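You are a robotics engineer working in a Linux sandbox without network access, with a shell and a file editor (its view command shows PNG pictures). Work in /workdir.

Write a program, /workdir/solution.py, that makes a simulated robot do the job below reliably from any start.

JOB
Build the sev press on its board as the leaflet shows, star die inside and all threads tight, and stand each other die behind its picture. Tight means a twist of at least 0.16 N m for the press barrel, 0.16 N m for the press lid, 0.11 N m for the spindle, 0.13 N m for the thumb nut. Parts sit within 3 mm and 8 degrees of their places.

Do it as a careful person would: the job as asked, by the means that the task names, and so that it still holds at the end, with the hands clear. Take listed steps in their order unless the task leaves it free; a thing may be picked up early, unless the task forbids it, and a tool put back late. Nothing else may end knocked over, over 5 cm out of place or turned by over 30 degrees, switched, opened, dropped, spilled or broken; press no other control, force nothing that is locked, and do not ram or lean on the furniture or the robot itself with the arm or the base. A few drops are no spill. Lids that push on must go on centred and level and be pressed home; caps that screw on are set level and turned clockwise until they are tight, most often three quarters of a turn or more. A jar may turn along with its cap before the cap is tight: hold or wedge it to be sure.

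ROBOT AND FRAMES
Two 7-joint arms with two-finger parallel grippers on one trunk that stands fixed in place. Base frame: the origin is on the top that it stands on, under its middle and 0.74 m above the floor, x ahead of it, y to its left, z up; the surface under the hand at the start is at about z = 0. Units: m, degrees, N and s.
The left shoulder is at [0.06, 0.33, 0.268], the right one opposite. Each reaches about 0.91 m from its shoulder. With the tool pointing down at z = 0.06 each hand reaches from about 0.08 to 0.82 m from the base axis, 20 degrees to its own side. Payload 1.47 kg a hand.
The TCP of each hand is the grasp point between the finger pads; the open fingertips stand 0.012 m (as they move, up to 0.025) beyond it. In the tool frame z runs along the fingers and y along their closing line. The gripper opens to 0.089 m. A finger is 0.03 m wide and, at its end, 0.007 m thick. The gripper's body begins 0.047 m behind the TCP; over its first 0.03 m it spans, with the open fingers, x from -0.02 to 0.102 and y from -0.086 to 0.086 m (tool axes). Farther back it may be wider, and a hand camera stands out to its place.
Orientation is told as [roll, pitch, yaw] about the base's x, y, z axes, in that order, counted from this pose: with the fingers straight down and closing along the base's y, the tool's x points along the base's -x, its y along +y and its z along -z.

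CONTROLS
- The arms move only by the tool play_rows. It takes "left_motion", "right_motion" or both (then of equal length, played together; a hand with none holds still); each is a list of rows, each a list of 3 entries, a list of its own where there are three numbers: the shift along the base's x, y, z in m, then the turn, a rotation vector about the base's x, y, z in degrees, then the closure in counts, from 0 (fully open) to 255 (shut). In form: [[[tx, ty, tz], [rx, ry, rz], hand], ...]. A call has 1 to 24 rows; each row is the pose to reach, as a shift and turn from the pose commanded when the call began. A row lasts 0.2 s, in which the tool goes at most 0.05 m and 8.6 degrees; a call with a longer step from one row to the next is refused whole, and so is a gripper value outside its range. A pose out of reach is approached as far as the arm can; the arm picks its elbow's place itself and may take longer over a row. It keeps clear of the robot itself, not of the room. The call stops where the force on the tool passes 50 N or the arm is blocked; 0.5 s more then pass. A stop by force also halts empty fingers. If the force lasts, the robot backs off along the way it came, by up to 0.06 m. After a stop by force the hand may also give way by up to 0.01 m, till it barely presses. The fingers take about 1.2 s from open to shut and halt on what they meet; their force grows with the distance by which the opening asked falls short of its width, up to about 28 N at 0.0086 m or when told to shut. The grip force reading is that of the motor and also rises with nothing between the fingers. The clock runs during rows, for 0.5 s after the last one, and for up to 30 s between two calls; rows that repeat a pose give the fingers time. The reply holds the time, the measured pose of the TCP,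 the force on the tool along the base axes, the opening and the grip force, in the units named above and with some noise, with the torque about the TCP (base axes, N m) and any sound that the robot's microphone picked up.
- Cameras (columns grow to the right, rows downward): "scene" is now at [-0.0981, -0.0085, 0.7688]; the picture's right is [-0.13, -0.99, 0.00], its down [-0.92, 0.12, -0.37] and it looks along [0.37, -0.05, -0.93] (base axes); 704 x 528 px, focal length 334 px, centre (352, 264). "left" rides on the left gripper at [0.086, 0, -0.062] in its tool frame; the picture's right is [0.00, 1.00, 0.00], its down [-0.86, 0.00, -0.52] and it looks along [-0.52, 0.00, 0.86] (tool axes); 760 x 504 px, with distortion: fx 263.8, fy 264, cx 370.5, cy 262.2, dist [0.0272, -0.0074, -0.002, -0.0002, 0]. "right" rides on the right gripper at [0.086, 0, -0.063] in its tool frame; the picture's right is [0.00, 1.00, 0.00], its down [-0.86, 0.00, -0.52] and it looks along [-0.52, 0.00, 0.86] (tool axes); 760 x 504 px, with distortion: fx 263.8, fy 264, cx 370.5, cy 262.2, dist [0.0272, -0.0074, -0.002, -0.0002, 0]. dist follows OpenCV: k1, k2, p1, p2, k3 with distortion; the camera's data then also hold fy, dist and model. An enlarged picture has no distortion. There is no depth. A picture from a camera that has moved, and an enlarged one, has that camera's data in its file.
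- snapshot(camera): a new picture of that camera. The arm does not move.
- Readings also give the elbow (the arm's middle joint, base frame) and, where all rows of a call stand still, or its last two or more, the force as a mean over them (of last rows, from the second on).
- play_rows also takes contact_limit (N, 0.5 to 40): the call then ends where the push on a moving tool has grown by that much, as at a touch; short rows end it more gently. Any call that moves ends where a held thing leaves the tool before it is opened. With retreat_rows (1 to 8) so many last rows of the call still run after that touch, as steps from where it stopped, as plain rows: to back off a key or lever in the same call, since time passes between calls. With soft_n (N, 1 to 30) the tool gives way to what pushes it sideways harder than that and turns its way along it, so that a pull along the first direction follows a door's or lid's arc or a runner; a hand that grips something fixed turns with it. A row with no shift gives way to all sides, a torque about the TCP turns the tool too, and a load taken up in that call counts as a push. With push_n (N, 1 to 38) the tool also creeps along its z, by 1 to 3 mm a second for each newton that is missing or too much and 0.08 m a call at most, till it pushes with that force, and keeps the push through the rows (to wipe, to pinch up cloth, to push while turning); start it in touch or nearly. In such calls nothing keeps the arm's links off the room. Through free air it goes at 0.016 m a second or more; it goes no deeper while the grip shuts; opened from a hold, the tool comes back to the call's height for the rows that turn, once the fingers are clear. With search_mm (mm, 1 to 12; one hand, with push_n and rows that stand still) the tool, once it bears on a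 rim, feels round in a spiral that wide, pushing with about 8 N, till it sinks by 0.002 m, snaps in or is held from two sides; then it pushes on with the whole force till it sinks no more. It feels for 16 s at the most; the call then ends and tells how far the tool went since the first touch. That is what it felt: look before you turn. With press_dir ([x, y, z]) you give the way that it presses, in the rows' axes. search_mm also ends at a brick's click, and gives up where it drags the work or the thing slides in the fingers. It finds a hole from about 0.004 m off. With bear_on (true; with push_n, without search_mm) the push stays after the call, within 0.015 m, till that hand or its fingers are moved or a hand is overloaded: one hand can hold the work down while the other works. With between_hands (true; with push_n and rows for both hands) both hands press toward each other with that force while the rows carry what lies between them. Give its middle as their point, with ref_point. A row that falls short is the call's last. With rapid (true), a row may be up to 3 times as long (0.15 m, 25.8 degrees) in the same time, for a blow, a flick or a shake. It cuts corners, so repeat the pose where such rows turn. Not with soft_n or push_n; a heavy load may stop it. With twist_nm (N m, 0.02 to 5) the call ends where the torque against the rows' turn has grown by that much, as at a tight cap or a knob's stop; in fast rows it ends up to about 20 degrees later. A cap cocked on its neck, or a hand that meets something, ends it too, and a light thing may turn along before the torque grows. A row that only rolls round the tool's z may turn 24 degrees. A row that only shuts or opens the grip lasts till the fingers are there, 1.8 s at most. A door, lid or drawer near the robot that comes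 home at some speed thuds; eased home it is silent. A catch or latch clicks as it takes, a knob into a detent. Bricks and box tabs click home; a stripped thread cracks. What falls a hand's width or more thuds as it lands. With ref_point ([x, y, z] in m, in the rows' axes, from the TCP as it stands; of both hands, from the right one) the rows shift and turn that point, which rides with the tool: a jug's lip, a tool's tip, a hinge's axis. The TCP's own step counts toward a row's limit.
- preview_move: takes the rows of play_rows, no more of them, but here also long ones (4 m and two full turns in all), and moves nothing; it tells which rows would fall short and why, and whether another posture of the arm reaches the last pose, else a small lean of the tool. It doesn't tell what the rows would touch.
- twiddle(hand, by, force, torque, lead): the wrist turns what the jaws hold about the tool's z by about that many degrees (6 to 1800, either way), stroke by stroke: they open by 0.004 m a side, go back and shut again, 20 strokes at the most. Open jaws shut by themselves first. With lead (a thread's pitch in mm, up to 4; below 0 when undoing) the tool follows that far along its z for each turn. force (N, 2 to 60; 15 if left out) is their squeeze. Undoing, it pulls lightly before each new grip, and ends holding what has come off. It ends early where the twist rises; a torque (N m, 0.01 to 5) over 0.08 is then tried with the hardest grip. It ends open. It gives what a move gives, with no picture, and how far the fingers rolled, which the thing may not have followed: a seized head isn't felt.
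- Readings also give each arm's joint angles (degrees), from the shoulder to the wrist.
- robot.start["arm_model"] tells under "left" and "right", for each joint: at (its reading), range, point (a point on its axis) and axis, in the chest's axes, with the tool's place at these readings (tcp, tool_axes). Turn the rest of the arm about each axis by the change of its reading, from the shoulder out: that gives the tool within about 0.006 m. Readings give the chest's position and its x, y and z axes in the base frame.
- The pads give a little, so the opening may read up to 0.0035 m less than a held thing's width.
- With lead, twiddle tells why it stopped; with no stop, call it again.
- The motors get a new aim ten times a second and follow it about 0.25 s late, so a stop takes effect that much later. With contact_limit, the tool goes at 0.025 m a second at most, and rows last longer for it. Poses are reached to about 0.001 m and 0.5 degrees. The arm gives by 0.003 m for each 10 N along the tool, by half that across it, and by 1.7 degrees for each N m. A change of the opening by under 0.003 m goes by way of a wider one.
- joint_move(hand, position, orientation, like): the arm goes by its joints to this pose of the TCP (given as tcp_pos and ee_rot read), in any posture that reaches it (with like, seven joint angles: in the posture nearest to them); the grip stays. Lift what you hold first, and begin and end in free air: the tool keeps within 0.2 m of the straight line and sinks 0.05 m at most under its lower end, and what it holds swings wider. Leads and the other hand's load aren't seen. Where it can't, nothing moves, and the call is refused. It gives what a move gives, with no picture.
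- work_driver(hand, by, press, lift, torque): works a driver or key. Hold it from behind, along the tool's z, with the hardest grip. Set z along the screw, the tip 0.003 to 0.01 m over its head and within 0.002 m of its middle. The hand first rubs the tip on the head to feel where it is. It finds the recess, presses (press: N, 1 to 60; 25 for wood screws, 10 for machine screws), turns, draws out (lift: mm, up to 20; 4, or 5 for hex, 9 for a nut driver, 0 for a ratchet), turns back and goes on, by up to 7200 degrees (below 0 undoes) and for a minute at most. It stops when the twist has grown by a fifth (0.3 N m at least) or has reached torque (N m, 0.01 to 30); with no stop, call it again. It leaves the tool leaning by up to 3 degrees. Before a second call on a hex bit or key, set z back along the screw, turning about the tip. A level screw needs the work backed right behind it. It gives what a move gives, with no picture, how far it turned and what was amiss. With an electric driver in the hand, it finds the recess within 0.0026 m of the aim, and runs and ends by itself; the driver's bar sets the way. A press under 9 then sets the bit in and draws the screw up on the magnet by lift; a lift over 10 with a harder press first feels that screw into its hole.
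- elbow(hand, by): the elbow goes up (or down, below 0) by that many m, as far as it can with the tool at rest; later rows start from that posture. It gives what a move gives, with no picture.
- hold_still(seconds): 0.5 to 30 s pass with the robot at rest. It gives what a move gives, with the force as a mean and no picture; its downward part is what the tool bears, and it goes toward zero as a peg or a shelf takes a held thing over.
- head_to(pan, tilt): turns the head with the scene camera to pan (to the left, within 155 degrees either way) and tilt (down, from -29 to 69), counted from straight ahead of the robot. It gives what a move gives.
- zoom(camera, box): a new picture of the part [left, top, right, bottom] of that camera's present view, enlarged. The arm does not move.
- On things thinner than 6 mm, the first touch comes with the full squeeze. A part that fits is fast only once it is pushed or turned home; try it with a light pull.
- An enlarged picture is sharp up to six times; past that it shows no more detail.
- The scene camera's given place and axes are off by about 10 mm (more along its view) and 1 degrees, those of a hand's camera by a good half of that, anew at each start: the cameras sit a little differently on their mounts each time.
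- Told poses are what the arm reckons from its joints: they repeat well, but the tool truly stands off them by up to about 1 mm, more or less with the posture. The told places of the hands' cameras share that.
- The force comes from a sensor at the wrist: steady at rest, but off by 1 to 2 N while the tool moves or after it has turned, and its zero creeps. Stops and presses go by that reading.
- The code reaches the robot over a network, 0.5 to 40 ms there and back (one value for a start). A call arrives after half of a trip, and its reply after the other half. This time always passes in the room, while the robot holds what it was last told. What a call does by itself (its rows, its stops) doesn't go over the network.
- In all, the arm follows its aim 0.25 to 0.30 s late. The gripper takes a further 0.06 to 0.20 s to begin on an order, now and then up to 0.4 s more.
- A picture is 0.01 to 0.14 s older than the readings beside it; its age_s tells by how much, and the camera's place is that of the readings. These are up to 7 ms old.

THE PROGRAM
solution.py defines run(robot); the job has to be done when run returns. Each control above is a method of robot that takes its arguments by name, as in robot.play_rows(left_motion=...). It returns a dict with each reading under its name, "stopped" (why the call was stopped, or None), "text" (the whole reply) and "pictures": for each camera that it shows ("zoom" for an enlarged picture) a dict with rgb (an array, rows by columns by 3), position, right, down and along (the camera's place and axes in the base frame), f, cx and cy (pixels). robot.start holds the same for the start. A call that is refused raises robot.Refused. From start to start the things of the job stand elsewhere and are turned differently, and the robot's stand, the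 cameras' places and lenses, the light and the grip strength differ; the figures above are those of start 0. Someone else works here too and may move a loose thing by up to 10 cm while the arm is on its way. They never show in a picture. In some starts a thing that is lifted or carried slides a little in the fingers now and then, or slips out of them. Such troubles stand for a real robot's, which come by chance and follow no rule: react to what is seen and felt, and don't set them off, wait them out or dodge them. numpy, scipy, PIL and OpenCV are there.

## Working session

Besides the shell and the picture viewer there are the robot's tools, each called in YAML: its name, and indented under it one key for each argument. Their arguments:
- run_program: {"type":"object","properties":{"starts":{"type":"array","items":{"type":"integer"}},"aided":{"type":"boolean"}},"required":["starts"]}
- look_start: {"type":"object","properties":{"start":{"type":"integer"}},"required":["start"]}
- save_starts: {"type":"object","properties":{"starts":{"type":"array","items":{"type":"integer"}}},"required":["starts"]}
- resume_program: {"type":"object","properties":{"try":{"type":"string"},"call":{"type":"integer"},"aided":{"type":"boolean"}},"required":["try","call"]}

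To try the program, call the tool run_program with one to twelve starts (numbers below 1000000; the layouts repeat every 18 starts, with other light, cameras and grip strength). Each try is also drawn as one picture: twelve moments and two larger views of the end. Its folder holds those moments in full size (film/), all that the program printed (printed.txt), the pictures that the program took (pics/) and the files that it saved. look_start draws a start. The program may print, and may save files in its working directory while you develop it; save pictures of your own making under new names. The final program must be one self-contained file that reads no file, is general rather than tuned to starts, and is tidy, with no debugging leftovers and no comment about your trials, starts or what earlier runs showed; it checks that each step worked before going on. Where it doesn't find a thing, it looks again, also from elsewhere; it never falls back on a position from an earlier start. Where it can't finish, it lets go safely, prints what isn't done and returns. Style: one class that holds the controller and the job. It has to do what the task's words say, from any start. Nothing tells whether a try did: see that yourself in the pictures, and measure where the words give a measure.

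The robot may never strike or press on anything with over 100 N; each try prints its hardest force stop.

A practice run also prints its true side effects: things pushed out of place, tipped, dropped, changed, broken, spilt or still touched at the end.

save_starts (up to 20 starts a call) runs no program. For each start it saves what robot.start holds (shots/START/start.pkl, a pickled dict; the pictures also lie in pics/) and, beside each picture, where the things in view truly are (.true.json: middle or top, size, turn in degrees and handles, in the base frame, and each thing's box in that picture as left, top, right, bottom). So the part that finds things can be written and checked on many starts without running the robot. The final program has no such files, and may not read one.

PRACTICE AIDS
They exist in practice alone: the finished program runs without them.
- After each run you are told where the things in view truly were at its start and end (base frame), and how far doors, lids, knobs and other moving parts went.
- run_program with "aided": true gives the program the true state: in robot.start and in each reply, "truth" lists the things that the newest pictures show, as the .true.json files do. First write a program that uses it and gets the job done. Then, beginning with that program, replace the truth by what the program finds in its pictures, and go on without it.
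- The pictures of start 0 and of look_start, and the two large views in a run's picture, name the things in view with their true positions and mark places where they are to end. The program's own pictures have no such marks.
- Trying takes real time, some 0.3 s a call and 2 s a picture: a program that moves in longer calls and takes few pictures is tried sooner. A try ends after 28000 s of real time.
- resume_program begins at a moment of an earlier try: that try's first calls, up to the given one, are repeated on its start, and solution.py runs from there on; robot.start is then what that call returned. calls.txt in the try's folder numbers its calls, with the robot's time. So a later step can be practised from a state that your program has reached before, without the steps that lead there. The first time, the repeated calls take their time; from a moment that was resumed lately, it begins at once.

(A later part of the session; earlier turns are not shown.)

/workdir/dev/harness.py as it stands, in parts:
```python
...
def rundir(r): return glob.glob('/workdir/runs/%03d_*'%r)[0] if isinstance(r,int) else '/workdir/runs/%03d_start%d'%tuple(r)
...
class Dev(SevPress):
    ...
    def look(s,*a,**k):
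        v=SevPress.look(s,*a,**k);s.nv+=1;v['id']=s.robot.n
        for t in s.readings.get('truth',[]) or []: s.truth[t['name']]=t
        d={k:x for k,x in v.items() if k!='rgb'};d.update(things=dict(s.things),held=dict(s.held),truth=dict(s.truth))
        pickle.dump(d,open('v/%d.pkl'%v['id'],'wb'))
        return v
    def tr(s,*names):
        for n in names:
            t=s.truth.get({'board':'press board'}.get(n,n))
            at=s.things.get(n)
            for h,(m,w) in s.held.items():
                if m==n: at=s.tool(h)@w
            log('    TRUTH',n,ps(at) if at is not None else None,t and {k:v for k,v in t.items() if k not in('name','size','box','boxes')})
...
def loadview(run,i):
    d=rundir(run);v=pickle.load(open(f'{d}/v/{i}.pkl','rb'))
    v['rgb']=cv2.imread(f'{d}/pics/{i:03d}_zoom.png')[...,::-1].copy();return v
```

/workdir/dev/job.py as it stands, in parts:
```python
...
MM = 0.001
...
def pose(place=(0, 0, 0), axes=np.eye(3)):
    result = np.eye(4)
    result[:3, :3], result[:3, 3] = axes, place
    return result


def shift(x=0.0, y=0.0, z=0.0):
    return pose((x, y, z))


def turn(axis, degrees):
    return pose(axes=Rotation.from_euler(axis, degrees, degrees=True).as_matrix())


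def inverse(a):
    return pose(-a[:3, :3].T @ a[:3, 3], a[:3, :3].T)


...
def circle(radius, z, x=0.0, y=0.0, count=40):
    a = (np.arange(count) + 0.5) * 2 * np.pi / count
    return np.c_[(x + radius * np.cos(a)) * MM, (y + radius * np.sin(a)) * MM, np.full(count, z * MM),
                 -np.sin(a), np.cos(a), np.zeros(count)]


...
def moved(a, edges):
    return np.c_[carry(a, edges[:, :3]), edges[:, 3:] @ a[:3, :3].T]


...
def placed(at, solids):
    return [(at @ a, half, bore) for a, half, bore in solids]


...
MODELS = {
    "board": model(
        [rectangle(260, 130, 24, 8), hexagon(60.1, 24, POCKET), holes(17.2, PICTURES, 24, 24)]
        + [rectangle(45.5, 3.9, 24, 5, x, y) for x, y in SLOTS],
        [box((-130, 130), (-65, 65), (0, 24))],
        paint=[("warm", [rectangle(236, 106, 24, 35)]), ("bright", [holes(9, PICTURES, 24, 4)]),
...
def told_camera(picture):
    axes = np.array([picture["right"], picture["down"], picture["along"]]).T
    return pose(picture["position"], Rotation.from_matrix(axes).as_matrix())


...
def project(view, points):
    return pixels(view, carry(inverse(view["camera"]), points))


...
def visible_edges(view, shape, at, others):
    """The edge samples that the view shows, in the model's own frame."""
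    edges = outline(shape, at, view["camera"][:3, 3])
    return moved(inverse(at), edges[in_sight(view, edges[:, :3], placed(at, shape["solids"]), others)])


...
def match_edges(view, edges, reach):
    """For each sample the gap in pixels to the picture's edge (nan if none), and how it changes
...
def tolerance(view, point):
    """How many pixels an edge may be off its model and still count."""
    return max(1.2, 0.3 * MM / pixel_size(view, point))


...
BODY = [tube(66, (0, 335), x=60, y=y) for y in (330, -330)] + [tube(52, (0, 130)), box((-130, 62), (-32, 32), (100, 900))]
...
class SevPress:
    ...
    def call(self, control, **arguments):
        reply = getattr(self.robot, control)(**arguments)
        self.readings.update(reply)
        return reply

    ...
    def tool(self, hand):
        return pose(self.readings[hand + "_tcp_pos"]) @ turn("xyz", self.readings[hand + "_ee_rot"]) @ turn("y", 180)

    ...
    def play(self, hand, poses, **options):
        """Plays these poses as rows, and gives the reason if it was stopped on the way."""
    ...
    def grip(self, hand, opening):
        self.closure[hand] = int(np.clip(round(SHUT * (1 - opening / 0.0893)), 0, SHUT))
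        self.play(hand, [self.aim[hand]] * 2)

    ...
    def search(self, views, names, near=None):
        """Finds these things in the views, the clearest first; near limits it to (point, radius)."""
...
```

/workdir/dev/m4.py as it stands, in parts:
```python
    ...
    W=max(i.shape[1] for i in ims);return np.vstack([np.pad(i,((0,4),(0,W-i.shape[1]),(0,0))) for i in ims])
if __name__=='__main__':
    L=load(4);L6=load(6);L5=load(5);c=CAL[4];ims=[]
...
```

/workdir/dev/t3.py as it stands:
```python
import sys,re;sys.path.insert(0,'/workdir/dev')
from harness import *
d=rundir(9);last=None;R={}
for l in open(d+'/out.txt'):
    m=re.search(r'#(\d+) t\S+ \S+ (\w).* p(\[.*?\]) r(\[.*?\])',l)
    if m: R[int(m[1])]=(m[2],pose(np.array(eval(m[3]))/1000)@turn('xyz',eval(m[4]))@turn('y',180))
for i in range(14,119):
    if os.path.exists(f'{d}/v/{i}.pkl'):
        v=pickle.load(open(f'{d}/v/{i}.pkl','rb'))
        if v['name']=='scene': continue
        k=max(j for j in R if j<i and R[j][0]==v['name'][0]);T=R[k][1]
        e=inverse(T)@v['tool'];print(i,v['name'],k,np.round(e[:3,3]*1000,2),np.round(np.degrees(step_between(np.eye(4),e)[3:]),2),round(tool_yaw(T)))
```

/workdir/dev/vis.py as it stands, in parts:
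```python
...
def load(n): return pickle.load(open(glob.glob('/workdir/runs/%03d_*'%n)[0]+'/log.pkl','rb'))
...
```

View /workdir/runs/009_start3/film.png

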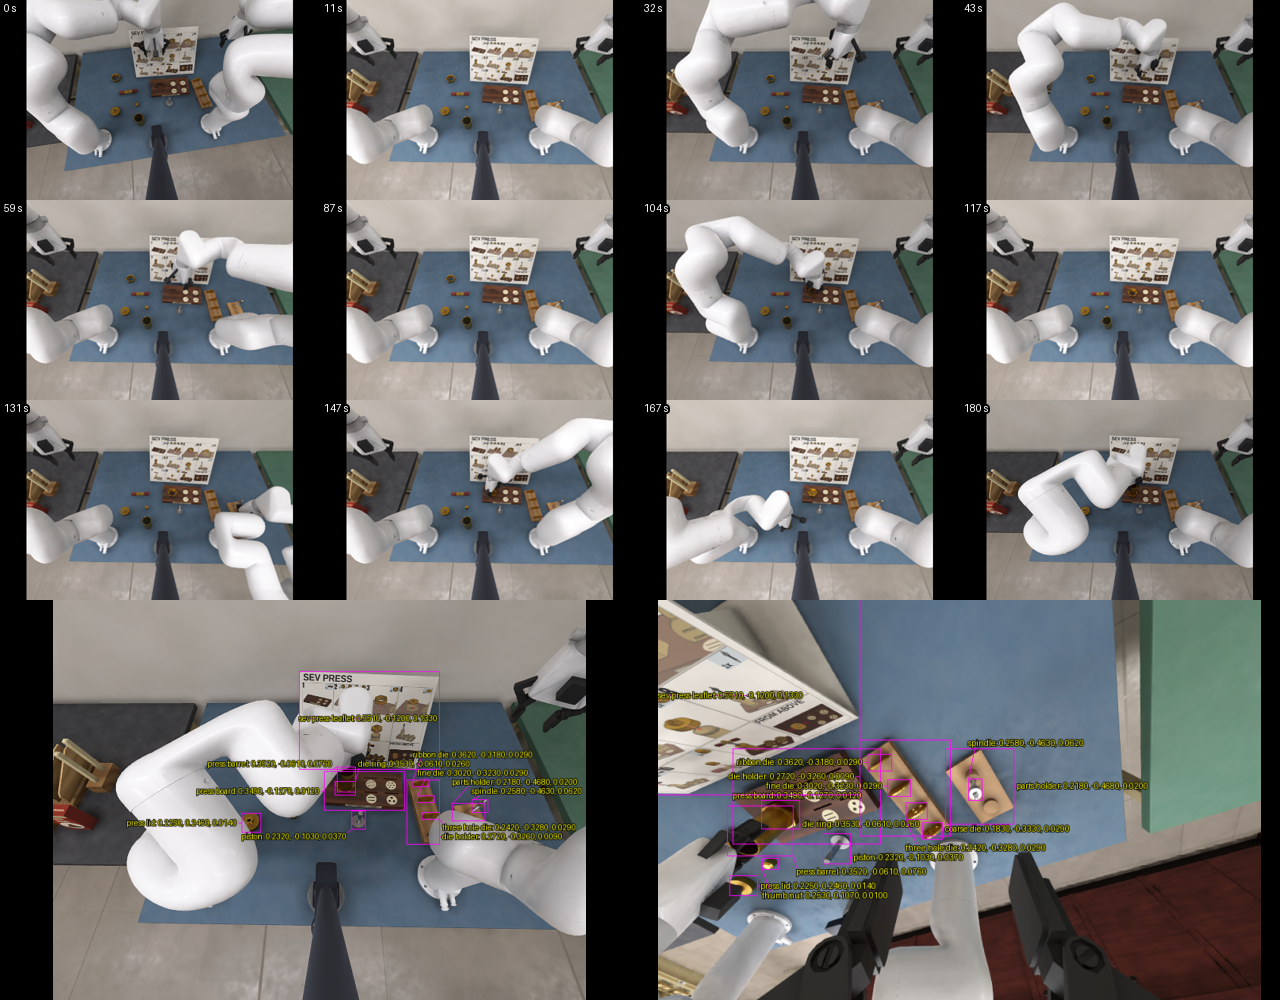

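```bash
cd /workdir; cat >> dev/t3.py <<'E'
print('----')
for hand in('left','right'):
    A=[];B=[];I=[]
    for i in range(8,119):
        if os.path.exists(f'{d}/v/{i}.pkl'):
            v=pickle.load(open(f'{d}/v/{i}.pkl','rb'))
            if v['name']!=hand: continue
            k=max(j for j in R if j<i and R[j][0]==hand[0]);T=R[k][1]
            A.append(np.c_[T[:3,:3],np.eye(3)[:,:2]]);B.append(v['told'][:3,3]-T[:3,3]);I.append(i)
    x=np.linalg.lstsq(np.vstack(A),np.hstack(B),rcond=None)[0];print(hand,x*1000)
    print(np.round((np.vstack(A)@x-np.hstack(B)).reshape(-1,3).T*1000,1))
E
python dev/t3.py | sed -n '/----/,$p'; cat start0/pics/000_left.json | head -c 600; python - <<'E'
import pickle,sys
sys.path.insert(0,'/workdir/dev')
from harness import *
for k in range(0,18,2):
    st=pickle.load(open(f'/workdir/shots/{k}/start.pkl','rb'))
    out=[]
    for h in('left','right'):
        T=pose(st[h+'_tcp_pos'])@turn('xyz',st[h+'_ee_rot'])@turn('y',180)
        out+=[np.round((inverse(T)@told_camera(st['pictures'][h]))[:3,3]*1000,1), np.round((np.array(st['arm_model'][h]['tcp'])+st['chest position']-T[:3,3])*1000,1)]
    print(k,*out,st['chest position'],st['chest axes'][0])
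E
```

```text
----
left [ 86.2578   0.0142 -62.9418  -0.6975   0.311 ]
[[ 0.1  0.   0.   0.1 -0.7  0.   0.   0.   0.   0.2  0.2 -0.2 -0.2 -0.  -0.1 -0.1  0.1  0.2  0.   0.   0.1  0.1 -0.1]
 [ 0.1  0.3  0.   0.1  0.5 -0.   0.1  0.  -0.3 -0.2 -0.2  0.1  0.1 -0.1 -0.1 -0.1  0.1  0.1 -0.3 -0.3  0.   0.   0. ]
 [-0.   0.2 -0.1 -0.   0.   0.1 -0.1  0.1 -0.1 -0.2 -0.3 -0.  -0.   0.3 -0.   0.1 -0.1  0.   0.   0.   0.   0.  -0.1]]
right [ 86.1577  -0.0451 -63.0004  -0.6704   0.529 ]
[[ 0.2  0.   0.1 -0.1 -0.4  0.4  0.1 -0.1 -0.1  0.   0.   0.   0.  -0.1]
 [ 0.2  0.1  0.1  0.2 -0.6 -0.3 -0.  -0.1  0.   0.1  0.1  0.   0.   0.1]
 [-0.   0.1 -0.4 -0.3  0.4 -0.1  0.1  0.1  0.  -0.1 -0.1  0.1  0.1  0. ]]
{"position": [0.3743, 0.0548, 0.4058], "right": [0.0009, 1.0, -0.0001], "down": [0.8556, -0.0006, 0.5175], "along": [0.5175, -0.0005, -0.8556], "f": 263.8, "cx": 370.5, "cy": 262.2, "fy": 264.0, "dist": [0.0272, -0.0074, -0.002, -0.0002, 0], "model": "radial", "age_s": 0.04}0 [ 85.2   0.5 -61.7] [ 0.  -0.1 -0.1] [ 86.    0.6 -63.1] [-0.3 -0.3  0. ] [0.0, -0.0, 0.2679] [1.0, 0.0004, 0.0]
2 [ 86.6  -0.7 -62.8] [ 0.1 -0.4 -0.1] [ 86.8  -0.5 -62.9] [ 0.  -0.3 -0.3] [0.0001, -0.0001, 0.2678] [1.0, 0.0004, 0.0]
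4 [ 86.1   0.7 -63. ] [0.  0.1 0.2] [ 86.1   0.8 -62.9] [0.1 0.1 0.3] [-0.0, 0.0001, 0.2682] [1.0, 0.0, 0.0]
6 [ 86.5   0.4 -63. ] [-0.1 -0.4  0.1] [ 86.1   0.5 -63. ] [-0.2 -0.2  0.2] [-0.0001, 0.0, 0.2681] [1.0, 0.0004, 0.0]
8 [ 85.8   0.5 -62.7] [ 0.   0.3 -0.1] [ 85.8   0.5 -63.1] [-0.2  0.2  0.1] [-0.0, 0.0003, 0.268] [1.0, 0.0004, 0.0]
10 [ 85.7   0.9 -63.1] [0.1 0.  0.2] [ 85.5   0.6 -63.1] [ 0.  -0.2  0.2] [-0.0, -0.0, 0.2681] [1.0, 0.0004, 0.0]
12 [ 86.5   0.6 -62.9] [ 0.  -0.2  0. ] [ 86.2   0.5 -63.3] [-0.2 -0.4  0.1] [-0.0001, -0.0001, 0.268] [1.0, 0.0004, 0.0]
14 [ 86.6  -0.1 -63.1] [ 0.1 -0.1  0.1] [ 87.2   0.3 -63.3] [-0.3  0.   0.2] [-0.0001, -0.0, 0.268] [1.0, 0.0004, 0.0]
16 [ 85.8   0.4 -63. ] [-0.1 -0.3  0. ] [ 85.4   0.6 -63.1] [ 0.  -0.1 -0.1] [0.0001, -0.0001, 0.2679] [1.0, 0.0004, 0.0]
```

```bash
cd /workdir; cat > dev/ov.py <<'E'
import sys,re;sys.path.insert(0,'/workdir/dev')
from harness import *
def occ(v,name):
    sol=list(BODY)+v['hands']
    for n,at in v['things'].items():
        if n!=name: sol+=placed(at,MODELS[n]['solids'])
    for h,(n,w) in v['held'].items():
        if n!=name and 'tool' in v: sol+=placed(v['tool']@w,MODELS[n]['solids'])
    return sol
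def draw(v,items,gamma=0.8):
    im=(255*(v['rgb']/255.)**gamma).astype(np.uint8).copy()
    for name,at in items:
        e=moved(at,visible_edges(v,MODELS[name],at,occ(v,name)))
        if not len(e): continue
        gap,_=match_edges(v,e,1.6*tolerance(v,at[:3,3]));ok=np.abs(np.nan_to_num(gap,nan=99))<tolerance(v,at[:3,3])
        for p,o in zip(project(v,e[:,:3]),ok): cv2.circle(im,(int(p[0]*16),int(p[1]*16)),28,(0,255,0) if o else (255,0,255),-1,cv2.LINE_AA,4)
    cv2.putText(im,str(v['id']),(5,25),0,0.9,(255,255,0),2)
    return im
def sheet(ims,out='pics/o.png',cols=3,w=506):
    ims=[cv2.resize(i,(w,w*2//3),interpolation=cv2.INTER_AREA) for i in ims]
    ims+=[np.zeros_like(ims[0])]*(-len(ims)%cols)
    cv2.imwrite('/workdir/'+out,np.vstack([np.hstack(ims[i:i+cols]) for i in range(0,len(ims),cols)])[...,::-1])
def parse(t):
    x,y,z,yaw,tx,ty=map(float,re.findall(r'-?[\d.]+',t))
    return shift(x*MM,y*MM,z*MM)@turn('y',tx)@turn('x',-ty)@turn('z',yaw)
def results(run):
    R={}
    for l in open(rundir(run)+'/out.txt'):
        m=re.search(r'= measure v(\d+) ([a-z ]+) \(.*-> \[(\(.*?\))',l)
        if m: R.setdefault(int(m[1]),{})[m[2]]=parse(m[3])
    return R
if __name__=='__main__':
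    run=eval(sys.argv[1]);R=results(run)
    ids=list(map(int,sys.argv[2:]))
    sheet([draw(loadview(run,i),R.get(i,{}).items()) for i in ids],cols=2 if len(ids)<=4 else 3,w=700 if len(ids)<=4 else 506)
E
python dev/ov.py 9 53 56 65 86 108 111 112 115 118
```

```text
[ WARN:0@0.528] global loadsave.cpp:275 findDecoder imread_('/workdir/runs/009_start3/pics/053_zoom.png'): can't open/read file: check file path/integrity
Traceback (most recent call last):
  File "/workdir/dev/ov.py", line 35, in <module>
    sheet([draw(loadview(run,i),R.get(i,{}).items()) for i in ids],cols=2 if len(ids)<=4 else 3,w=700 if len(ids)<=4 else 506)
                ~~~~~~~~^^^^^^^
  File "/workdir/dev/harness.py", line 92, in loadview
    v['rgb']=cv2.imread(f'{d}/pics/{i:03d}_zoom.png')[...,::-1].copy();return v
             ~~~~~~~~~~~~~~~~~~~~~~~~~~~~~~~~~~~~~~~~^^^^^^^^^^
TypeError: 'NoneType' object is not subscriptable
```

View /workdir/pics/o.png

```text
The path /workdir/pics/o.png does not exist. Please provide a valid path.
```

```bash
cd /workdir; ls runs/009_start3 | head -30; ls runs/009_start3/pics | tr '\n' ' '; echo; ls runs/009_start3/v | sort -n| tr '\n' ' '; head -20 runs/009_start3/calls.txt | cut -c1-150; wc -l runs/009_start3/calls.txt
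```

```text
calls.txt
cp_108.pkl
cp_116.pkl
cp_118.pkl
cp_42.pkl
cp_53.pkl
cp_61.pkl
cp_65.pkl
cp_81.pkl
cp_93.pkl
film
film.png
out.txt
pics
printed.txt
solution.py
v
000_left.json 000_left.png 000_right.json 000_right.png 000_scene.json 000_scene.png 002_zoom.json 002_zoom.png 010_zoom.json 010_zoom.png 011_zoom.json 011_zoom.png 013_zoom.json 013_zoom.png 014_zoom.json 014_zoom.png 020_zoom.json 020_zoom.png 024_zoom.json 024_zoom.png 027_zoom.json 027_zoom.png 035_zoom.json 035_zoom.png 038_zoom.json 038_zoom.png 042_zoom.json 042_zoom.png 047_zoom.json 047_zoom.png 048_zoom.json 048_zoom.png 049_zoom.json 049_zoom.png 050_zoom.json 050_zoom.png 051_zoom.json 051_zoom.png 057_zoom.json 057_zoom.png 059_zoom.json 059_zoom.png 063_zoom.json 063_zoom.png 065_zoom.json 065_zoom.png 069_zoom.json 069_zoom.png 070_zoom.json 070_zoom.png 072_zoom.json 072_zoom.png 073_zoom.json 073_zoom.png 079_zoom.json 079_zoom.png 090_zoom.json 090_zoom.png 092_zoom.json 092_zoom.png 096_zoom.json 096_zoom.png 098_zoom.json 098_zoom.png 103_zoom.json 103_zoom.png 104_zoom.json 104_zoom.png 106_zoom.json 106_zoom.png 107_zoom.json 107_zoom.png 112_zoom.json 112_zoom.png 121_zoom.json 121_zoom.png 123_zoom.json 123_zoom.png 127_zoom.json 127_zoom.png 129_zoom.json 129_zoom.png 132_zoom.json 132_zoom.png 133_zoom.json 133_zoom.png 136_zoom.json 136_zoom.png 137_zoom.json 137_zoom.png 140_zoom.json 140_zoom.png 
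2.pkl 9.pkl 10.pkl 11.pkl 12.pkl 16.pkl 19.pkl 22.pkl 28.pkl 31.pkl 34.pkl 38.pkl 39.pkl 40.pkl 41.pkl 42.pkl 46.pkl 48.pkl 51.pkl 53.pkl 56.pkl 57.pkl 59.pkl 60.pkl 65.pkl 74.pkl 76.pkl 79.pkl 81.pkl 85.pkl 86.pkl 88.pkl 89.pkl 93.pkl 101.pkl 103.pkl 106.pkl 108.pkl 111.pkl 112.pkl 114.pkl 115.pkl 118.pkl 1 1.2 s head_to
2 1.2 s zoom
3 1.3 s preview_move
4 2.6 s play_rows
5 6.0 s joint_move
6 6.1 s preview_move
7 7.4 s play_rows
8 11.0 s joint_move
9 11.0 s zoom
10 11.1 s zoom
11 11.1 s zoom
12 11.2 s zoom
13 26.2 s preview_move
14 31.5 s play_rows
15 33.6 s play_rows
16 33.7 s zoom
17 33.8 s preview_move
18 37.7 s play_rows
19 37.8 s zoom
20 37.9 s preview_move
118 runs/009_start3/calls.txt
```

```bash
cd /workdir; df -h /workdir | tail -1; du -sh runs/009_start3; python - <<'E'
s=open('dev/harness.py').read()
s=s.replace("""    v['rgb']=cv2.imread(f'{d}/pics/{i:03d}_zoom.png')[...,::-1].copy();return v""","""    ids=sorted(int(os.path.basename(p)[:-4]) for p in glob.glob(d+'/v/*.pkl'));pics=sorted(glob.glob(d+'/pics/*_zoom.png'),key=lambda p:int(os.path.basename(p).split('_')[0]))
    v['rgb']=cv2.imread(pics[ids.index(i)-len(ids)])[...,::-1].copy();return v""")
open('dev/harness.py','w').write(s)
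E
python dev/ov.py 9 53 56 65 86 108 111 112 115 118
```

```text
/dev/vda        252G  1.7G   80G   2% /
28M	runs/009_start3
```

View /workdir/pics/o.png

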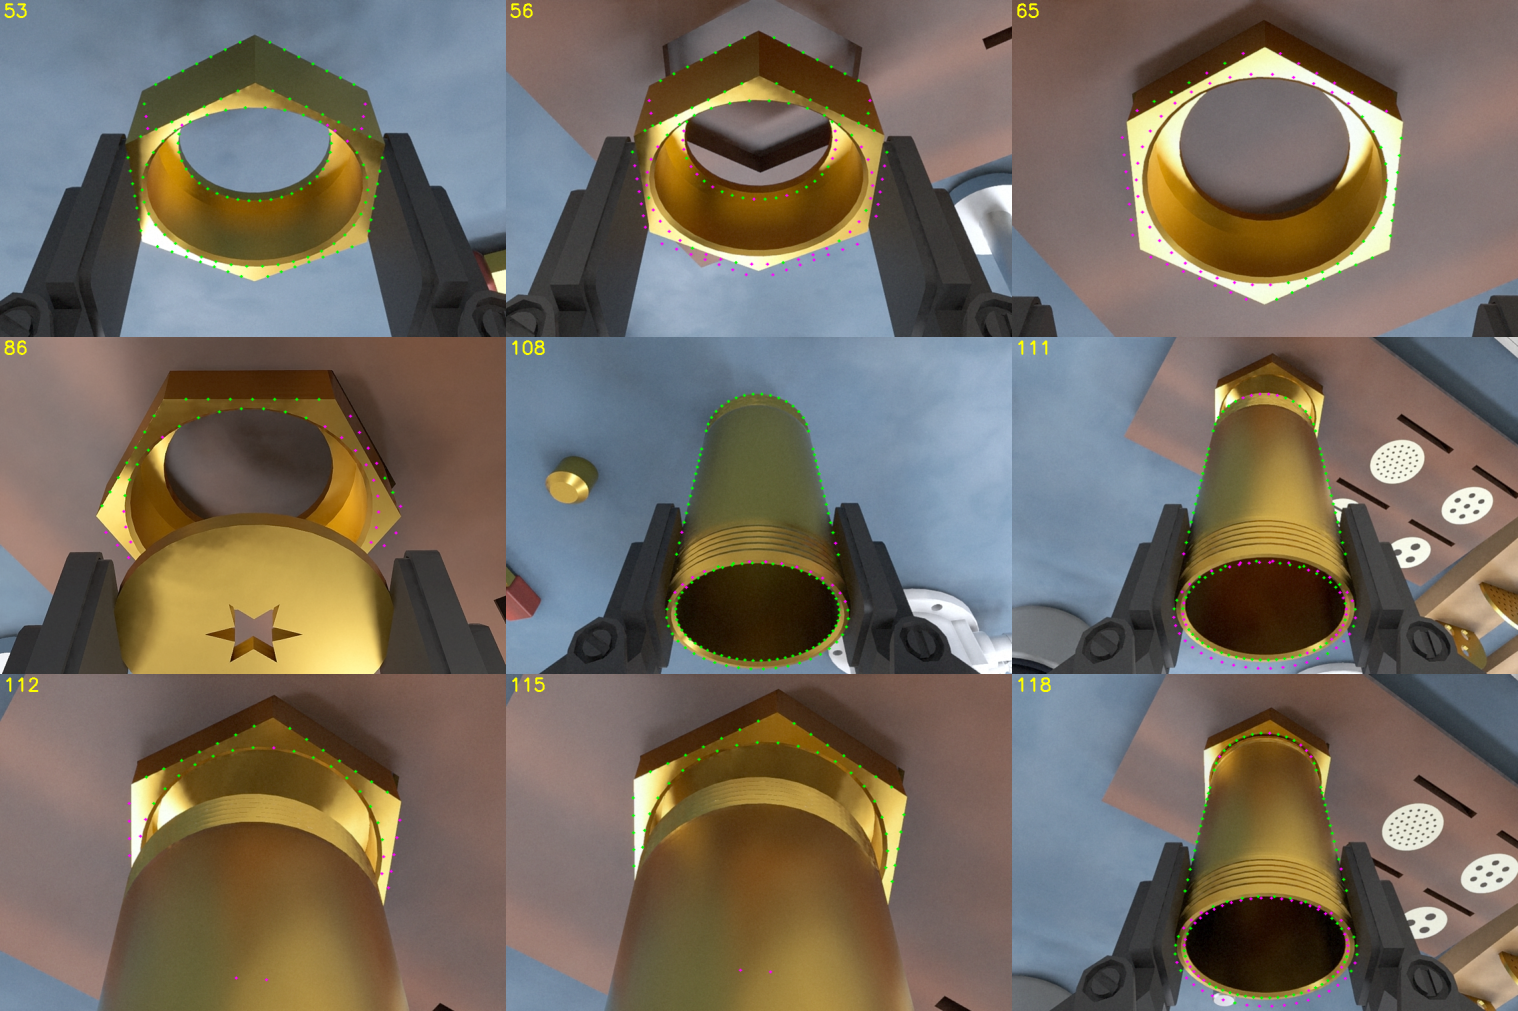

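```bash
cd /workdir; cat > solution.py <<'E'
import sys; sys.path.insert(0,'/workdir/dev')
from harness import *
@guarded
def run(robot):
    s=Dev(robot,(9,118)); h='left'
    def show():
        s.look(h,part=(0.3,0.1,0.7,0.6)); s.tr('press barrel','die ring','board')
    s.play(h,[s.aim[h]]*3,push_n=5); show()
    for k in range(3):
        s.play(h,[s.aim[h]@turn('z',20*(i+1)) for i in range(3)],push_n=5,twist_nm=0.2); show()
    for k in range(5):
        r=s.call('twiddle',hand=h,by=360,lead=1.5,torque=0.25,force=25); s.aim[h]=s.tool(h); show()
E
```

```text
(no output)
```

resume_program:
  try: "009_start3"
  call: 118
  aided: true

```text
start 3: the program ran to its end; ended at 291 s after 18 calls; force stops 0; side effects: none; picture: runs/010_start3/film.png
truly, at the start (base frame, m): press board middle [0.35, -0.127, 0.012], turned -94.0 degrees; die ring middle [0.484, 0.241, 0.01], turned 98.0 degrees; fine die middle [0.302, -0.323, 0.029], turned -85.0 degrees; coarse die middle [0.183, -0.333, 0.029], turned -85.0 degrees; ribbon die middle [0.362, -0.318, 0.029], turned -85.0 degrees; three hole die middle [0.242, -0.328, 0.029], turned -85.0 degrees; piston middle [0.232, -0.103, 0.037], turned 9.0 degrees; cross handle middle [0.356, 0.159, 0.008], turned -88.0 degrees; press barrel middle [0.133, 0.091, 0.048], turned 77.0 degrees; press lid middle [0.225, 0.246, 0.014], turned 118.0 degrees; thumb nut middle [0.253, 0.107, 0.01], turned -166.0 degrees; sev press leaflet middle [0.551, -0.12, 0.133], turned -94.0 degrees; parts holder middle [0.218, -0.468, 0.02], turned -82.0 degrees; die holder middle [0.272, -0.326, 0.009], turned -85.0 degrees
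truly, at the end (base frame, m): press board middle [0.348, -0.127, 0.012], turned -95.0 degrees; die ring middle [0.354, -0.062, 0.026], turned 85.0 degrees; fine die middle [0.302, -0.323, 0.029], turned -85.0 degrees; coarse die middle [0.183, -0.333, 0.029], turned -85.0 degrees; ribbon die middle [0.362, -0.318, 0.029], turned -85.0 degrees; three hole die middle [0.242, -0.328, 0.029], turned -85.0 degrees; piston middle [0.232, -0.103, 0.037], turned 9.0 degrees; cross handle middle [0.356, 0.159, 0.008], turned -88.0 degrees; press barrel middle [0.354, -0.062, 0.07], turned -154.0 degrees; press lid middle [0.225, 0.246, 0.014], turned 118.0 degrees; spindle middle [0.258, -0.463, 0.062], turned -82.0 degrees; thumb nut middle [0.253, 0.107, 0.01], turned -166.0 degrees; sev press leaflet middle [0.551, -0.12, 0.133], turned -94.0 degrees; die holder middle [0.272, -0.326, 0.009], turned -85.0 degrees; parts holder middle [0.218, -0.468, 0.02], turned -82.0 degrees
```

```bash
cd /workdir; cat runs/010*/out.txt | cut -c1-420 | grep -v "TRUTH die ring"
```

```text
  #119 t180.7 play_ l3 {'push_n': 5} p[352.2, -61.0, 114.8] r[-0.4, -0.3, -150.1] F[1.96, 0.37, 2.57] Tz-0.03 w52.0/26.0 q[-59, -39, 104, 119, 45, 60, 52]
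    TRUTH press barrel (352.5 -61.1 30.2 y119.9 t0.4,0.1) {'centre': [0.352, -0.061, 0.076], 'yaw': -153.0, 'tilt': 0, 'foot_top_z': [0.028, 0.124]}
    TRUTH board (348.0 -126.3 0.1 y-93.6 t0.1,-0.0) {'centre': [0.349, -0.127, 0.012], 'yaw': -94.0, 'tilt': 0, 'foot_top_z': [0.0, 0.024]}
  #121 t181.9 play_ l3 {'push_n': 5, 'twist_nm': 0.2} p[352.5, -60.7, 114.6] r[0.0, -0.4, 149.9] F[2.0, -0.8, 2.6] Tz0.02 w52.0/25.9 q[-64, -29, 112, 120, 34, 54, -1]
    TRUTH press barrel (352.2 -61.4 30.0 y60.0 t0.6,0.0) {'centre': [0.353, -0.061, 0.076], 'yaw': 147.0, 'tilt': 0, 'foot_top_z': [0.028, 0.124]}
    TRUTH board (348.0 -126.3 0.1 y-93.6 t0.1,-0.0) {'centre': [0.349, -0.127, 0.012], 'yaw': -94.0, 'tilt': 0, 'foot_top_z': [0.0, 0.024]}
  #123 t183.1 play_ l3 {'push_n': 5, 'twist_nm': 0.2} p[352.3, -61.4, 114.2] r[-0.2, -0.6, 89.9] F[2.8, 0.3, 3.0] Tz0.04 w52.0/25.2 q[-72, -22, 122, 121, 24, 50, -54]
    TRUTH press barrel (351.8 -61.2 29.6 y-0.0 t0.1,-0.7) {'centre': [0.353, -0.062, 0.075], 'yaw': 87.0, 'tilt': 0, 'foot_top_z': [0.028, 0.123]}
    TRUTH board (348.0 -126.3 0.1 y-93.6 t0.1,-0.0) {'centre': [0.349, -0.127, 0.012], 'yaw': -94.0, 'tilt': 0, 'foot_top_z': [0.0, 0.024]}
  #125 t184.3 play_ l3 {'push_n': 5, 'twist_nm': 0.2} p[352.2, -61.3, 113.8] r[0.1, -0.3, 29.9] F[4.2, -0.9, 1.2] Tz0.03 w52.0/25.6 q[-80, -18, 131, 122, 18, 48, -110]
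    TRUTH press barrel (351.5 -60.6 29.2 y-60.0 t-0.1,-0.6) {'centre': [0.353, -0.062, 0.075], 'yaw': 27.0, 'tilt': 0, 'foot_top_z': [0.027, 0.122]}
    TRUTH board (348.0 -126.3 0.1 y-93.6 t0.1,-0.0) {'centre': [0.349, -0.127, 0.012], 'yaw': -94.0, 'tilt': 0, 'foot_top_z': [0.0, 0.024]}
  #127 t212.3 twidd l {'by': 360, 'lead': 1.5, 'torque': 0.25, 'force': 25} p[352.4, -62.1, 112.0] r[0.3, -0.2, 29.9] F[1.75, 1.01, 0.28] Tz0.0 w65.5/0.1 q[-71, -23, 121, 121, 26, 50, -115] fingers rolled: 360.0 strokes: 3
    TRUTH press barrel (351.5 -61.2 27.4 y-60.0 t0.1,-0.7) {'centre': [0.353, -0.062, 0.073], 'yaw': 27.0, 'tilt': 0, 'foot_top_z': [0.025, 0.12]}
    TRUTH board (348.0 -126.3 0.1 y-93.6 t0.1,-0.0) {'centre': [0.349, -0.127, 0.012], 'yaw': -94.0, 'tilt': 0, 'foot_top_z': [0.0, 0.024]}
  #129 t240.7 twidd l {'by': 360, 'lead': 1.5, 'torque': 0.25, 'force': 25} p[352.6, -61.3, 110.9] r[0.4, -0.1, 30.1] F[1.63, 0.78, 0.13] Tz0.0 w65.5/0.0 q[-69, -25, 119, 120, 28, 51, -117] fingers rolled: 360.0 strokes: 3
    TRUTH press barrel (351.4 -60.4 26.3 y-59.8 t0.2,-0.7) {'centre': [0.353, -0.062, 0.071], 'yaw': 27.0, 'tilt': 0, 'foot_top_z': [0.023, 0.118]}
    TRUTH board (348.0 -126.3 0.1 y-93.6 t0.1,-0.0) {'centre': [0.349, -0.127, 0.012], 'yaw': -94.0, 'tilt': 0, 'foot_top_z': [0.0, 0.024]}
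  #131 t266.0 twidd l {'by': 360, 'lead': 1.5, 'torque': 0.25, 'force': 25} p[352.7, -61.4, 109.6] r[-0.2, -0.6, 82.6] F[0.75, 0.17, 0.04] Tz0.0 w65.5/0.0 q[-62, -34, 109, 120, 39, 55, -71] fingers rolled: 186.0 strokes: 3 stopped: the twist at the wrist rose to the torque asked for
    TRUTH press barrel (352.2 -61.1 25.0 y-7.3 t0.0,-0.7) {'centre': [0.353, -0.062, 0.07], 'yaw': -153.0, 'tilt': 0, 'foot_top_z': [0.022, 0.117]}
    TRUTH board (348.0 -126.3 0.1 y-93.6 t0.1,-0.0) {'centre': [0.349, -0.127, 0.012], 'yaw': -94.0, 'tilt': 0, 'foot_top_z': [0.0, 0.024]}
  #133 t278.5 twidd l {'by': 360, 'lead': 1.5, 'torque': 0.25, 'force': 25} p[353.2, -60.9, 109.3] r[-0.1, -0.5, 72.5] F[1.12, 0.48, 0.17] Tz0.0 w64.3/0.0 q[-63, -32, 111, 120, 37, 54, -80] fingers rolled: 2.0 strokes: 2 stopped: the twist at the wrist rose to the torque asked for
    TRUTH press barrel (352.6 -60.6 24.7 y-17.4 t0.0,-0.7) {'centre': [0.353, -0.062, 0.07], 'yaw': -153.0, 'tilt': 0, 'foot_top_z': [0.022, 0.117]}
    TRUTH board (348.0 -126.3 0.1 y-93.6 t0.1,-0.0) {'centre': [0.349, -0.127, 0.012], 'yaw': -94.0, 'tilt': 0, 'foot_top_z': [0.0, 0.024]}
  #135 t291.2 twidd l {'by': 360, 'lead': 1.5, 'torque': 0.25, 'force': 25} p[354.2, -60.6, 109.6] r[-0.3, -0.7, 56.9] F[1.14, 0.37, 0.07] Tz0.0 w66.0/0.0 q[-64, -30, 113, 120, 34, 52, -94] fingers rolled: 8.0 strokes: 2 stopped: the twist at the wrist rose to the torque asked for
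    TRUTH press barrel (354.1 -60.1 25.0 y-33.0 t-0.4,-0.7) {'centre': [0.354, -0.062, 0.07], 'yaw': -154.0, 'tilt': 0, 'foot_top_z': [0.022, 0.117]}
    TRUTH board (348.0 -126.3 0.1 y-93.6 t0.1,-0.0) {'centre': [0.348, -0.127, 0.012], 'yaw': -95.0, 'tilt': 0, 'foot_top_z': [0.0, 0.024]}
real 213
```

```bash
cd /workdir; tail -20 runs/010_start3/calls.txt | tr '\n' ';'; cat > solution.py <<'E'
import sys; sys.path.insert(0,'/workdir/dev')
from harness import *
@guarded
def run(robot):
    s=Dev(robot,(9,118)); h='left'; s.readings.update(robot.start); s.aim[h]=s.tool(h); s.closure[h]=68
    def show():
        s.look(h,part=(0.3,0.1,0.7,0.6)); s.tr('press barrel','board')
    s.play(h,[s.aim[h]@turn('z',-20*(i+1)) for i in range(10)])
    s.grip(h,0)
    s.play(h,[s.aim[h]@turn('z',20*(i+1)) for i in range(8)],push_n=8,twist_nm=0.1); show()
    for k in range(14):
        s.play(h,[s.aim[h]@turn('z',3)]*3,push_n=8); 
        if k%3==2: show()
        if abs(s.readings[h+'_ft_torque'][2])>0.33: break
    show()
    s.grip(h,0.06);s.grip(h,0)
    for k in range(8):
        s.play(h,[s.aim[h]@turn('z',-2)]*3); 
    show()
E
```

```text
117 179.5 s play_rows;118 179.6 s zoom;119 180.7 s play_rows;120 180.8 s zoom;121 181.9 s play_rows;122 182.0 s zoom;123 183.1 s play_rows;124 183.2 s zoom;125 184.3 s play_rows;126 184.4 s zoom;127 212.3 s twiddle;128 212.4 s zoom;129 240.7 s twiddle;130 240.8 s zoom;131 266.0 s twiddle;132 266.0 s zoom;133 278.5 s twiddle;134 278.5 s zoom;135 291.2 s twiddle;136 291.2 s zoom;
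```

resume_program:
  try: "010_start3"
  call: 12
  aided: true

```text
start 3: the program ran to its end; ended at 47 s after 34 calls; force stops 0; side effects: none; picture: runs/011_start3/film.png
truly, at the start (base frame, m): press board middle [0.35, -0.127, 0.012], turned -94.0 degrees; die ring middle [0.484, 0.241, 0.01], turned 98.0 degrees; fine die middle [0.302, -0.323, 0.029], turned -85.0 degrees; coarse die middle [0.183, -0.333, 0.029], turned -85.0 degrees; ribbon die middle [0.362, -0.318, 0.029], turned -85.0 degrees; three hole die middle [0.242, -0.328, 0.029], turned -85.0 degrees; piston middle [0.232, -0.103, 0.037], turned 9.0 degrees; cross handle middle [0.356, 0.159, 0.008], turned -88.0 degrees; press barrel middle [0.133, 0.091, 0.048], turned 77.0 degrees; press lid middle [0.225, 0.246, 0.014], turned 118.0 degrees; thumb nut middle [0.253, 0.107, 0.01], turned -166.0 degrees; sev press leaflet middle [0.551, -0.12, 0.133], turned -94.0 degrees; parts holder middle [0.218, -0.468, 0.02], turned -82.0 degrees; die holder middle [0.272, -0.326, 0.009], turned -85.0 degrees
truly, at the end (base frame, m): press board middle [0.35, -0.127, 0.012], turned -94.0 degrees; die ring middle [0.484, 0.241, 0.01], turned 98.0 degrees; fine die middle [0.302, -0.323, 0.029], turned -85.0 degrees; coarse die middle [0.183, -0.333, 0.029], turned -85.0 degrees; ribbon die middle [0.362, -0.318, 0.029], turned -85.0 degrees; three hole die middle [0.242, -0.328, 0.029], turned -85.0 degrees; star die middle [0.179, -0.473, 0.026], turned -82.0 degrees; piston middle [0.232, -0.103, 0.037], turned 9.0 degrees; cross handle middle [0.356, 0.159, 0.008], turned -88.0 degrees; press barrel middle [0.133, 0.091, 0.048], turned 77.0 degrees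; press lid middle [0.225, 0.246, 0.014], turned 118.0 degrees; spindle middle [0.258, -0.463, 0.062], turned -82.0 degrees; thumb nut middle [0.253, 0.107, 0.01], turned -166.0 degrees; header post middle [0.363, 0.79, 0.099], turned -90.0 degrees; header post middle [0.413, 0.79, 0.099], turned -90.0 degrees; parts holder middle [0.218, -0.468, 0.02], turned -82.0 degrees
```

```bash
cd /workdir; cat runs/011*/out.txt | cut -c1-220 | sed 's/ q\[.*\]//'
```

```text
  #119 t13.9 play_ l10  p[340.3, 459.9, 350.0] r[0.1, -0.2, 45.1] F[0.5, 0.6, 0.2] Tz-0.01 w64.8/0.1
  #120 t15.6 play_ l2  p[340.3, 460.1, 350.1] r[0.1, -0.3, 45.1] F[0.75, 0.65, 0.25] Tz-0.01 w0.0/21.4
  #121 t17.9 play_ l8 {'push_n': 8, 'twist_nm': 0.1} p[340.2, 460.1, 323.8] r[0.1, -0.3, -115.0] F[-1.9, -1.4, 0.2] Tz-0.02 w0.0/21.3
    TRUTH press barrel (341.2 459.9 239.2 y155.1 t-0.2,0.6) {'centre': [0.133, 0.091, 0.048], 'yaw': 77.0, 'tilt': 0, 'foot_top_z': [0.0, 0.095]}
    TRUTH board (348.0 -126.3 0.1 y-93.6 t0.1,-0.0) {'centre': [0.35, -0.127, 0.012], 'yaw': -94.0, 'tilt': 0, 'foot_top_z': [0.0, 0.024]}
  #123 t19.1 play_ l3 {'push_n': 8} p[340.3, 460.0, 313.5] r[0.1, -0.3, -117.8] F[-1.69, -1.02, -0.15] Tz-0.02 w0.0/21.2
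  #124 t20.3 play_ l3 {'push_n': 8} p[340.2, 460.2, 303.1] r[0.1, -0.2, -120.9] F[-1.66, -1.02, -0.12] Tz-0.02 w0.0/21.0
  #125 t21.4 play_ l3 {'push_n': 8} p[340.2, 460.1, 292.7] r[0.1, -0.2, -124.0] F[-1.7, -1.04, -0.13] Tz-0.01 w0.0/20.9
    TRUTH press barrel (341.2 459.9 208.1 y146.1 t-0.2,0.5) {'centre': [0.133, 0.091, 0.048], 'yaw': 77.0, 'tilt': 0, 'foot_top_z': [0.0, 0.095]}
    TRUTH board (348.0 -126.3 0.1 y-93.6 t0.1,-0.0) {'centre': [0.35, -0.127, 0.012], 'yaw': -94.0, 'tilt': 0, 'foot_top_z': [0.0, 0.024]}
  #127 t22.6 play_ l3 {'push_n': 8} p[340.3, 459.5, 282.6] r[0.1, -0.2, -127.1] F[-1.53, -1.08, -0.23] Tz-0.02 w0.0/21.6
  #128 t23.8 play_ l3 {'push_n': 8} p[340.7, 460.2, 272.8] r[0.1, -0.1, -130.0] F[-1.67, -0.99, -0.2] Tz-0.02 w0.0/20.7
  #129 t24.9 play_ l3 {'push_n': 8} p[340.3, 460.1, 262.3] r[0.1, -0.1, -133.1] F[-1.67, -1.13, -0.26] Tz-0.01 w0.0/21.0
    TRUTH press barrel (341.4 459.8 177.7 y137.0 t-0.2,0.5) {'centre': [0.133, 0.091, 0.048], 'yaw': 77.0, 'tilt': 0, 'foot_top_z': [0.0, 0.095]}
    TRUTH board (348.0 -126.3 0.1 y-93.6 t0.1,-0.0) {'centre': [0.35, -0.127, 0.012], 'yaw': -94.0, 'tilt': 0, 'foot_top_z': [0.0, 0.024]}
  #131 t26.1 play_ l3 {'push_n': 8} p[340.3, 460.1, 252.0] r[0.1, -0.2, -135.9] F[-1.75, -1.11, -0.31] Tz-0.02 w0.0/21.1
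  #132 t27.3 play_ l3 {'push_n': 8} p[340.3, 460.1, 242.1] r[0.1, -0.1, -139.0] F[-1.71, -1.13, -0.25] Tz-0.01 w0.0/20.8
  #133 t28.4 play_ l3 {'push_n': 8} p[339.9, 460.0, 231.1] r[0.2, 0.0, -142.1] F[-1.77, -1.03, -0.32] Tz-0.02 w0.0/21.3
    TRUTH press barrel (341.1 459.5 146.5 y128.0 t-0.2,0.5) {'centre': [0.133, 0.091, 0.048], 'yaw': 77.0, 'tilt': 0, 'foot_top_z': [0.0, 0.095]}
    TRUTH board (348.0 -126.3 0.1 y-93.6 t0.1,-0.0) {'centre': [0.35, -0.127, 0.012], 'yaw': -94.0, 'tilt': 0, 'foot_top_z': [0.0, 0.024]}
  #135 t29.6 play_ l3 {'push_n': 8} p[340.1, 460.2, 221.3] r[0.1, 0.0, -144.9] F[-1.81, -1.13, -0.44] Tz-0.02 w0.0/21.1
  #136 t30.8 play_ l3 {'push_n': 8} p[340.5, 460.5, 211.0] r[0.2, 0.0, -147.9] F[-1.82, -1.09, -0.23] Tz-0.01 w0.0/20.6
  #137 t31.9 play_ l3 {'push_n': 8} p[340.7, 459.4, 200.9] r[0.2, 0.0, -150.8] F[-1.87, -1.1, -0.32] Tz-0.02 w0.0/21.0
    TRUTH press barrel (341.8 458.8 116.3 y119.3 t-0.2,0.5) {'centre': [0.133, 0.091, 0.048], 'yaw': 77.0, 'tilt': 0, 'foot_top_z': [0.0, 0.095]}
    TRUTH board (348.0 -126.3 0.1 y-93.6 t0.1,-0.0) {'centre': [0.35, -0.127, 0.012], 'yaw': -94.0, 'tilt': 0, 'foot_top_z': [0.0, 0.024]}
  #139 t33.1 play_ l3 {'push_n': 8} p[340.3, 459.7, 190.0] r[0.2, 0.1, -153.9] F[-1.86, -1.22, -0.32] Tz-0.02 w0.0/21.3
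  #140 t34.2 play_ l3 {'push_n': 8} p[340.5, 459.9, 179.6] r[0.2, 0.0, -157.0] F[-1.81, -1.14, -0.29] Tz-0.01 w0.0/20.8
    TRUTH press barrel (341.5 459.1 95.0 y113.1 t-0.1,0.5) {'centre': [0.133, 0.091, 0.048], 'yaw': 77.0, 'tilt': 0, 'foot_top_z': [0.0, 0.095]}
    TRUTH board (348.0 -126.3 0.1 y-93.6 t0.1,-0.0) {'centre': [0.35, -0.127, 0.012], 'yaw': -94.0, 'tilt': 0, 'foot_top_z': [0.0, 0.024]}
  #142 t36.2 play_ l2  p[340.3, 460.1, 180.3] r[0.2, 0.1, -157.0] F[-1.99, -1.25, -0.31] Tz-0.02 w59.5/0.0
  #143 t38.0 play_ l2  p[340.3, 460.1, 180.3] r[0.2, 0.0, -157.0] F[-2.01, -1.27, -0.35] Tz-0.02 w0.0/18.5
  #144 t39.1 play_ l3  p[340.3, 460.1, 180.2] r[0.2, 0.0, -155.2] F[-2.08, -1.31, -0.16] Tz-0.01 w0.0/18.7
  #145 t40.3 play_ l3  p[340.3, 460.0, 180.1] r[0.2, 0.0, -153.2] F[-1.97, -1.29, -0.26] Tz-0.01 w0.0/18.2
  #146 t41.4 play_ l3  p[340.3, 460.0, 180.1] r[0.2, 0.0, -151.2] F[-2.07, -1.22, -0.24] Tz-0.03 w0.0/18.8
  #147 t42.6 play_ l3  p[340.3, 460.0, 180.0] r[0.2, 0.0, -149.1] F[-2.1, -1.33, -0.28] Tz-0.03 w0.0/18.1
  #148 t43.7 play_ l3  p[340.2, 460.0, 180.0] r[0.2, 0.0, -147.0] F[-2.01, -1.24, -0.26] Tz-0.02 w0.0/18.9
  #149 t44.9 play_ l3  p[340.2, 460.0, 179.9] r[0.2, 0.0, -145.2] F[-1.89, -1.17, -0.13] Tz-0.02 w0.0/18.7
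  #150 t46.0 play_ l3  p[340.2, 460.0, 179.9] r[0.2, 0.0, -143.2] F[-2.06, -1.23, -0.25] Tz-0.03 w0.0/18.6
  #151 t47.1 play_ l3  p[340.2, 460.0, 179.9] r[0.2, 0.0, -141.0] F[-2.04, -1.22, -0.22] Tz-0.02 w0.0/19.4
    TRUTH press barrel (341.4 459.6 95.3 y129.1 t-0.3,0.5) {'centre': [0.133, 0.091, 0.048], 'yaw': 77.0, 'tilt': 0, 'foot_top_z': [0.0, 0.095]}
    TRUTH board (348.0 -126.3 0.1 y-93.6 t0.1,-0.0) {'centre': [0.35, -0.127, 0.012], 'yaw': -94.0, 'tilt': 0, 'foot_top_z': [0.0, 0.024]}
real 28
```

resume_program:
  try: "010_start3"
  call: 130
  aided: true

```text
start 3: the program ran to its end; ended at 276 s after 33 calls; force stops 0; side effects: sev barrel is still touched; picture: runs/012_start3/film.png
truly, at the start (base frame, m): press board middle [0.35, -0.127, 0.012], turned -94.0 degrees; die ring middle [0.484, 0.241, 0.01], turned 98.0 degrees; fine die middle [0.302, -0.323, 0.029], turned -85.0 degrees; coarse die middle [0.183, -0.333, 0.029], turned -85.0 degrees; ribbon die middle [0.362, -0.318, 0.029], turned -85.0 degrees; three hole die middle [0.242, -0.328, 0.029], turned -85.0 degrees; piston middle [0.232, -0.103, 0.037], turned 9.0 degrees; cross handle middle [0.356, 0.159, 0.008], turned -88.0 degrees; press barrel middle [0.133, 0.091, 0.048], turned 77.0 degrees; press lid middle [0.225, 0.246, 0.014], turned 118.0 degrees; thumb nut middle [0.253, 0.107, 0.01], turned -166.0 degrees; sev press leaflet middle [0.551, -0.12, 0.133], turned -94.0 degrees; parts holder middle [0.218, -0.468, 0.02], turned -82.0 degrees; die holder middle [0.272, -0.326, 0.009], turned -85.0 degrees
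truly, at the end (base frame, m): press board middle [0.349, -0.127, 0.012], turned -94.0 degrees; die ring middle [0.353, -0.062, 0.026], turned 89.0 degrees; fine die middle [0.302, -0.323, 0.029], turned -85.0 degrees; coarse die middle [0.183, -0.333, 0.029], turned -85.0 degrees; ribbon die middle [0.362, -0.318, 0.029], turned -85.0 degrees; three hole die middle [0.242, -0.328, 0.029], turned -85.0 degrees; piston middle [0.232, -0.103, 0.037], turned 9.0 degrees; cross handle middle [0.356, 0.159, 0.008], turned -88.0 degrees; press barrel middle [0.353, -0.062, 0.07], turned -145.0 degrees; press lid middle [0.225, 0.246, 0.014], turned 118.0 degrees; spindle middle [0.258, -0.463, 0.062], turned -82.0 degrees; thumb nut middle [0.253, 0.107, 0.01], turned -166.0 degrees; sev press leaflet middle [0.551, -0.12, 0.133], turned -94.0 degrees; die holder middle [0.272, -0.326, 0.009], turned -85.0 degrees; parts holder middle [0.218, -0.468, 0.02], turned -82.0 degrees
```

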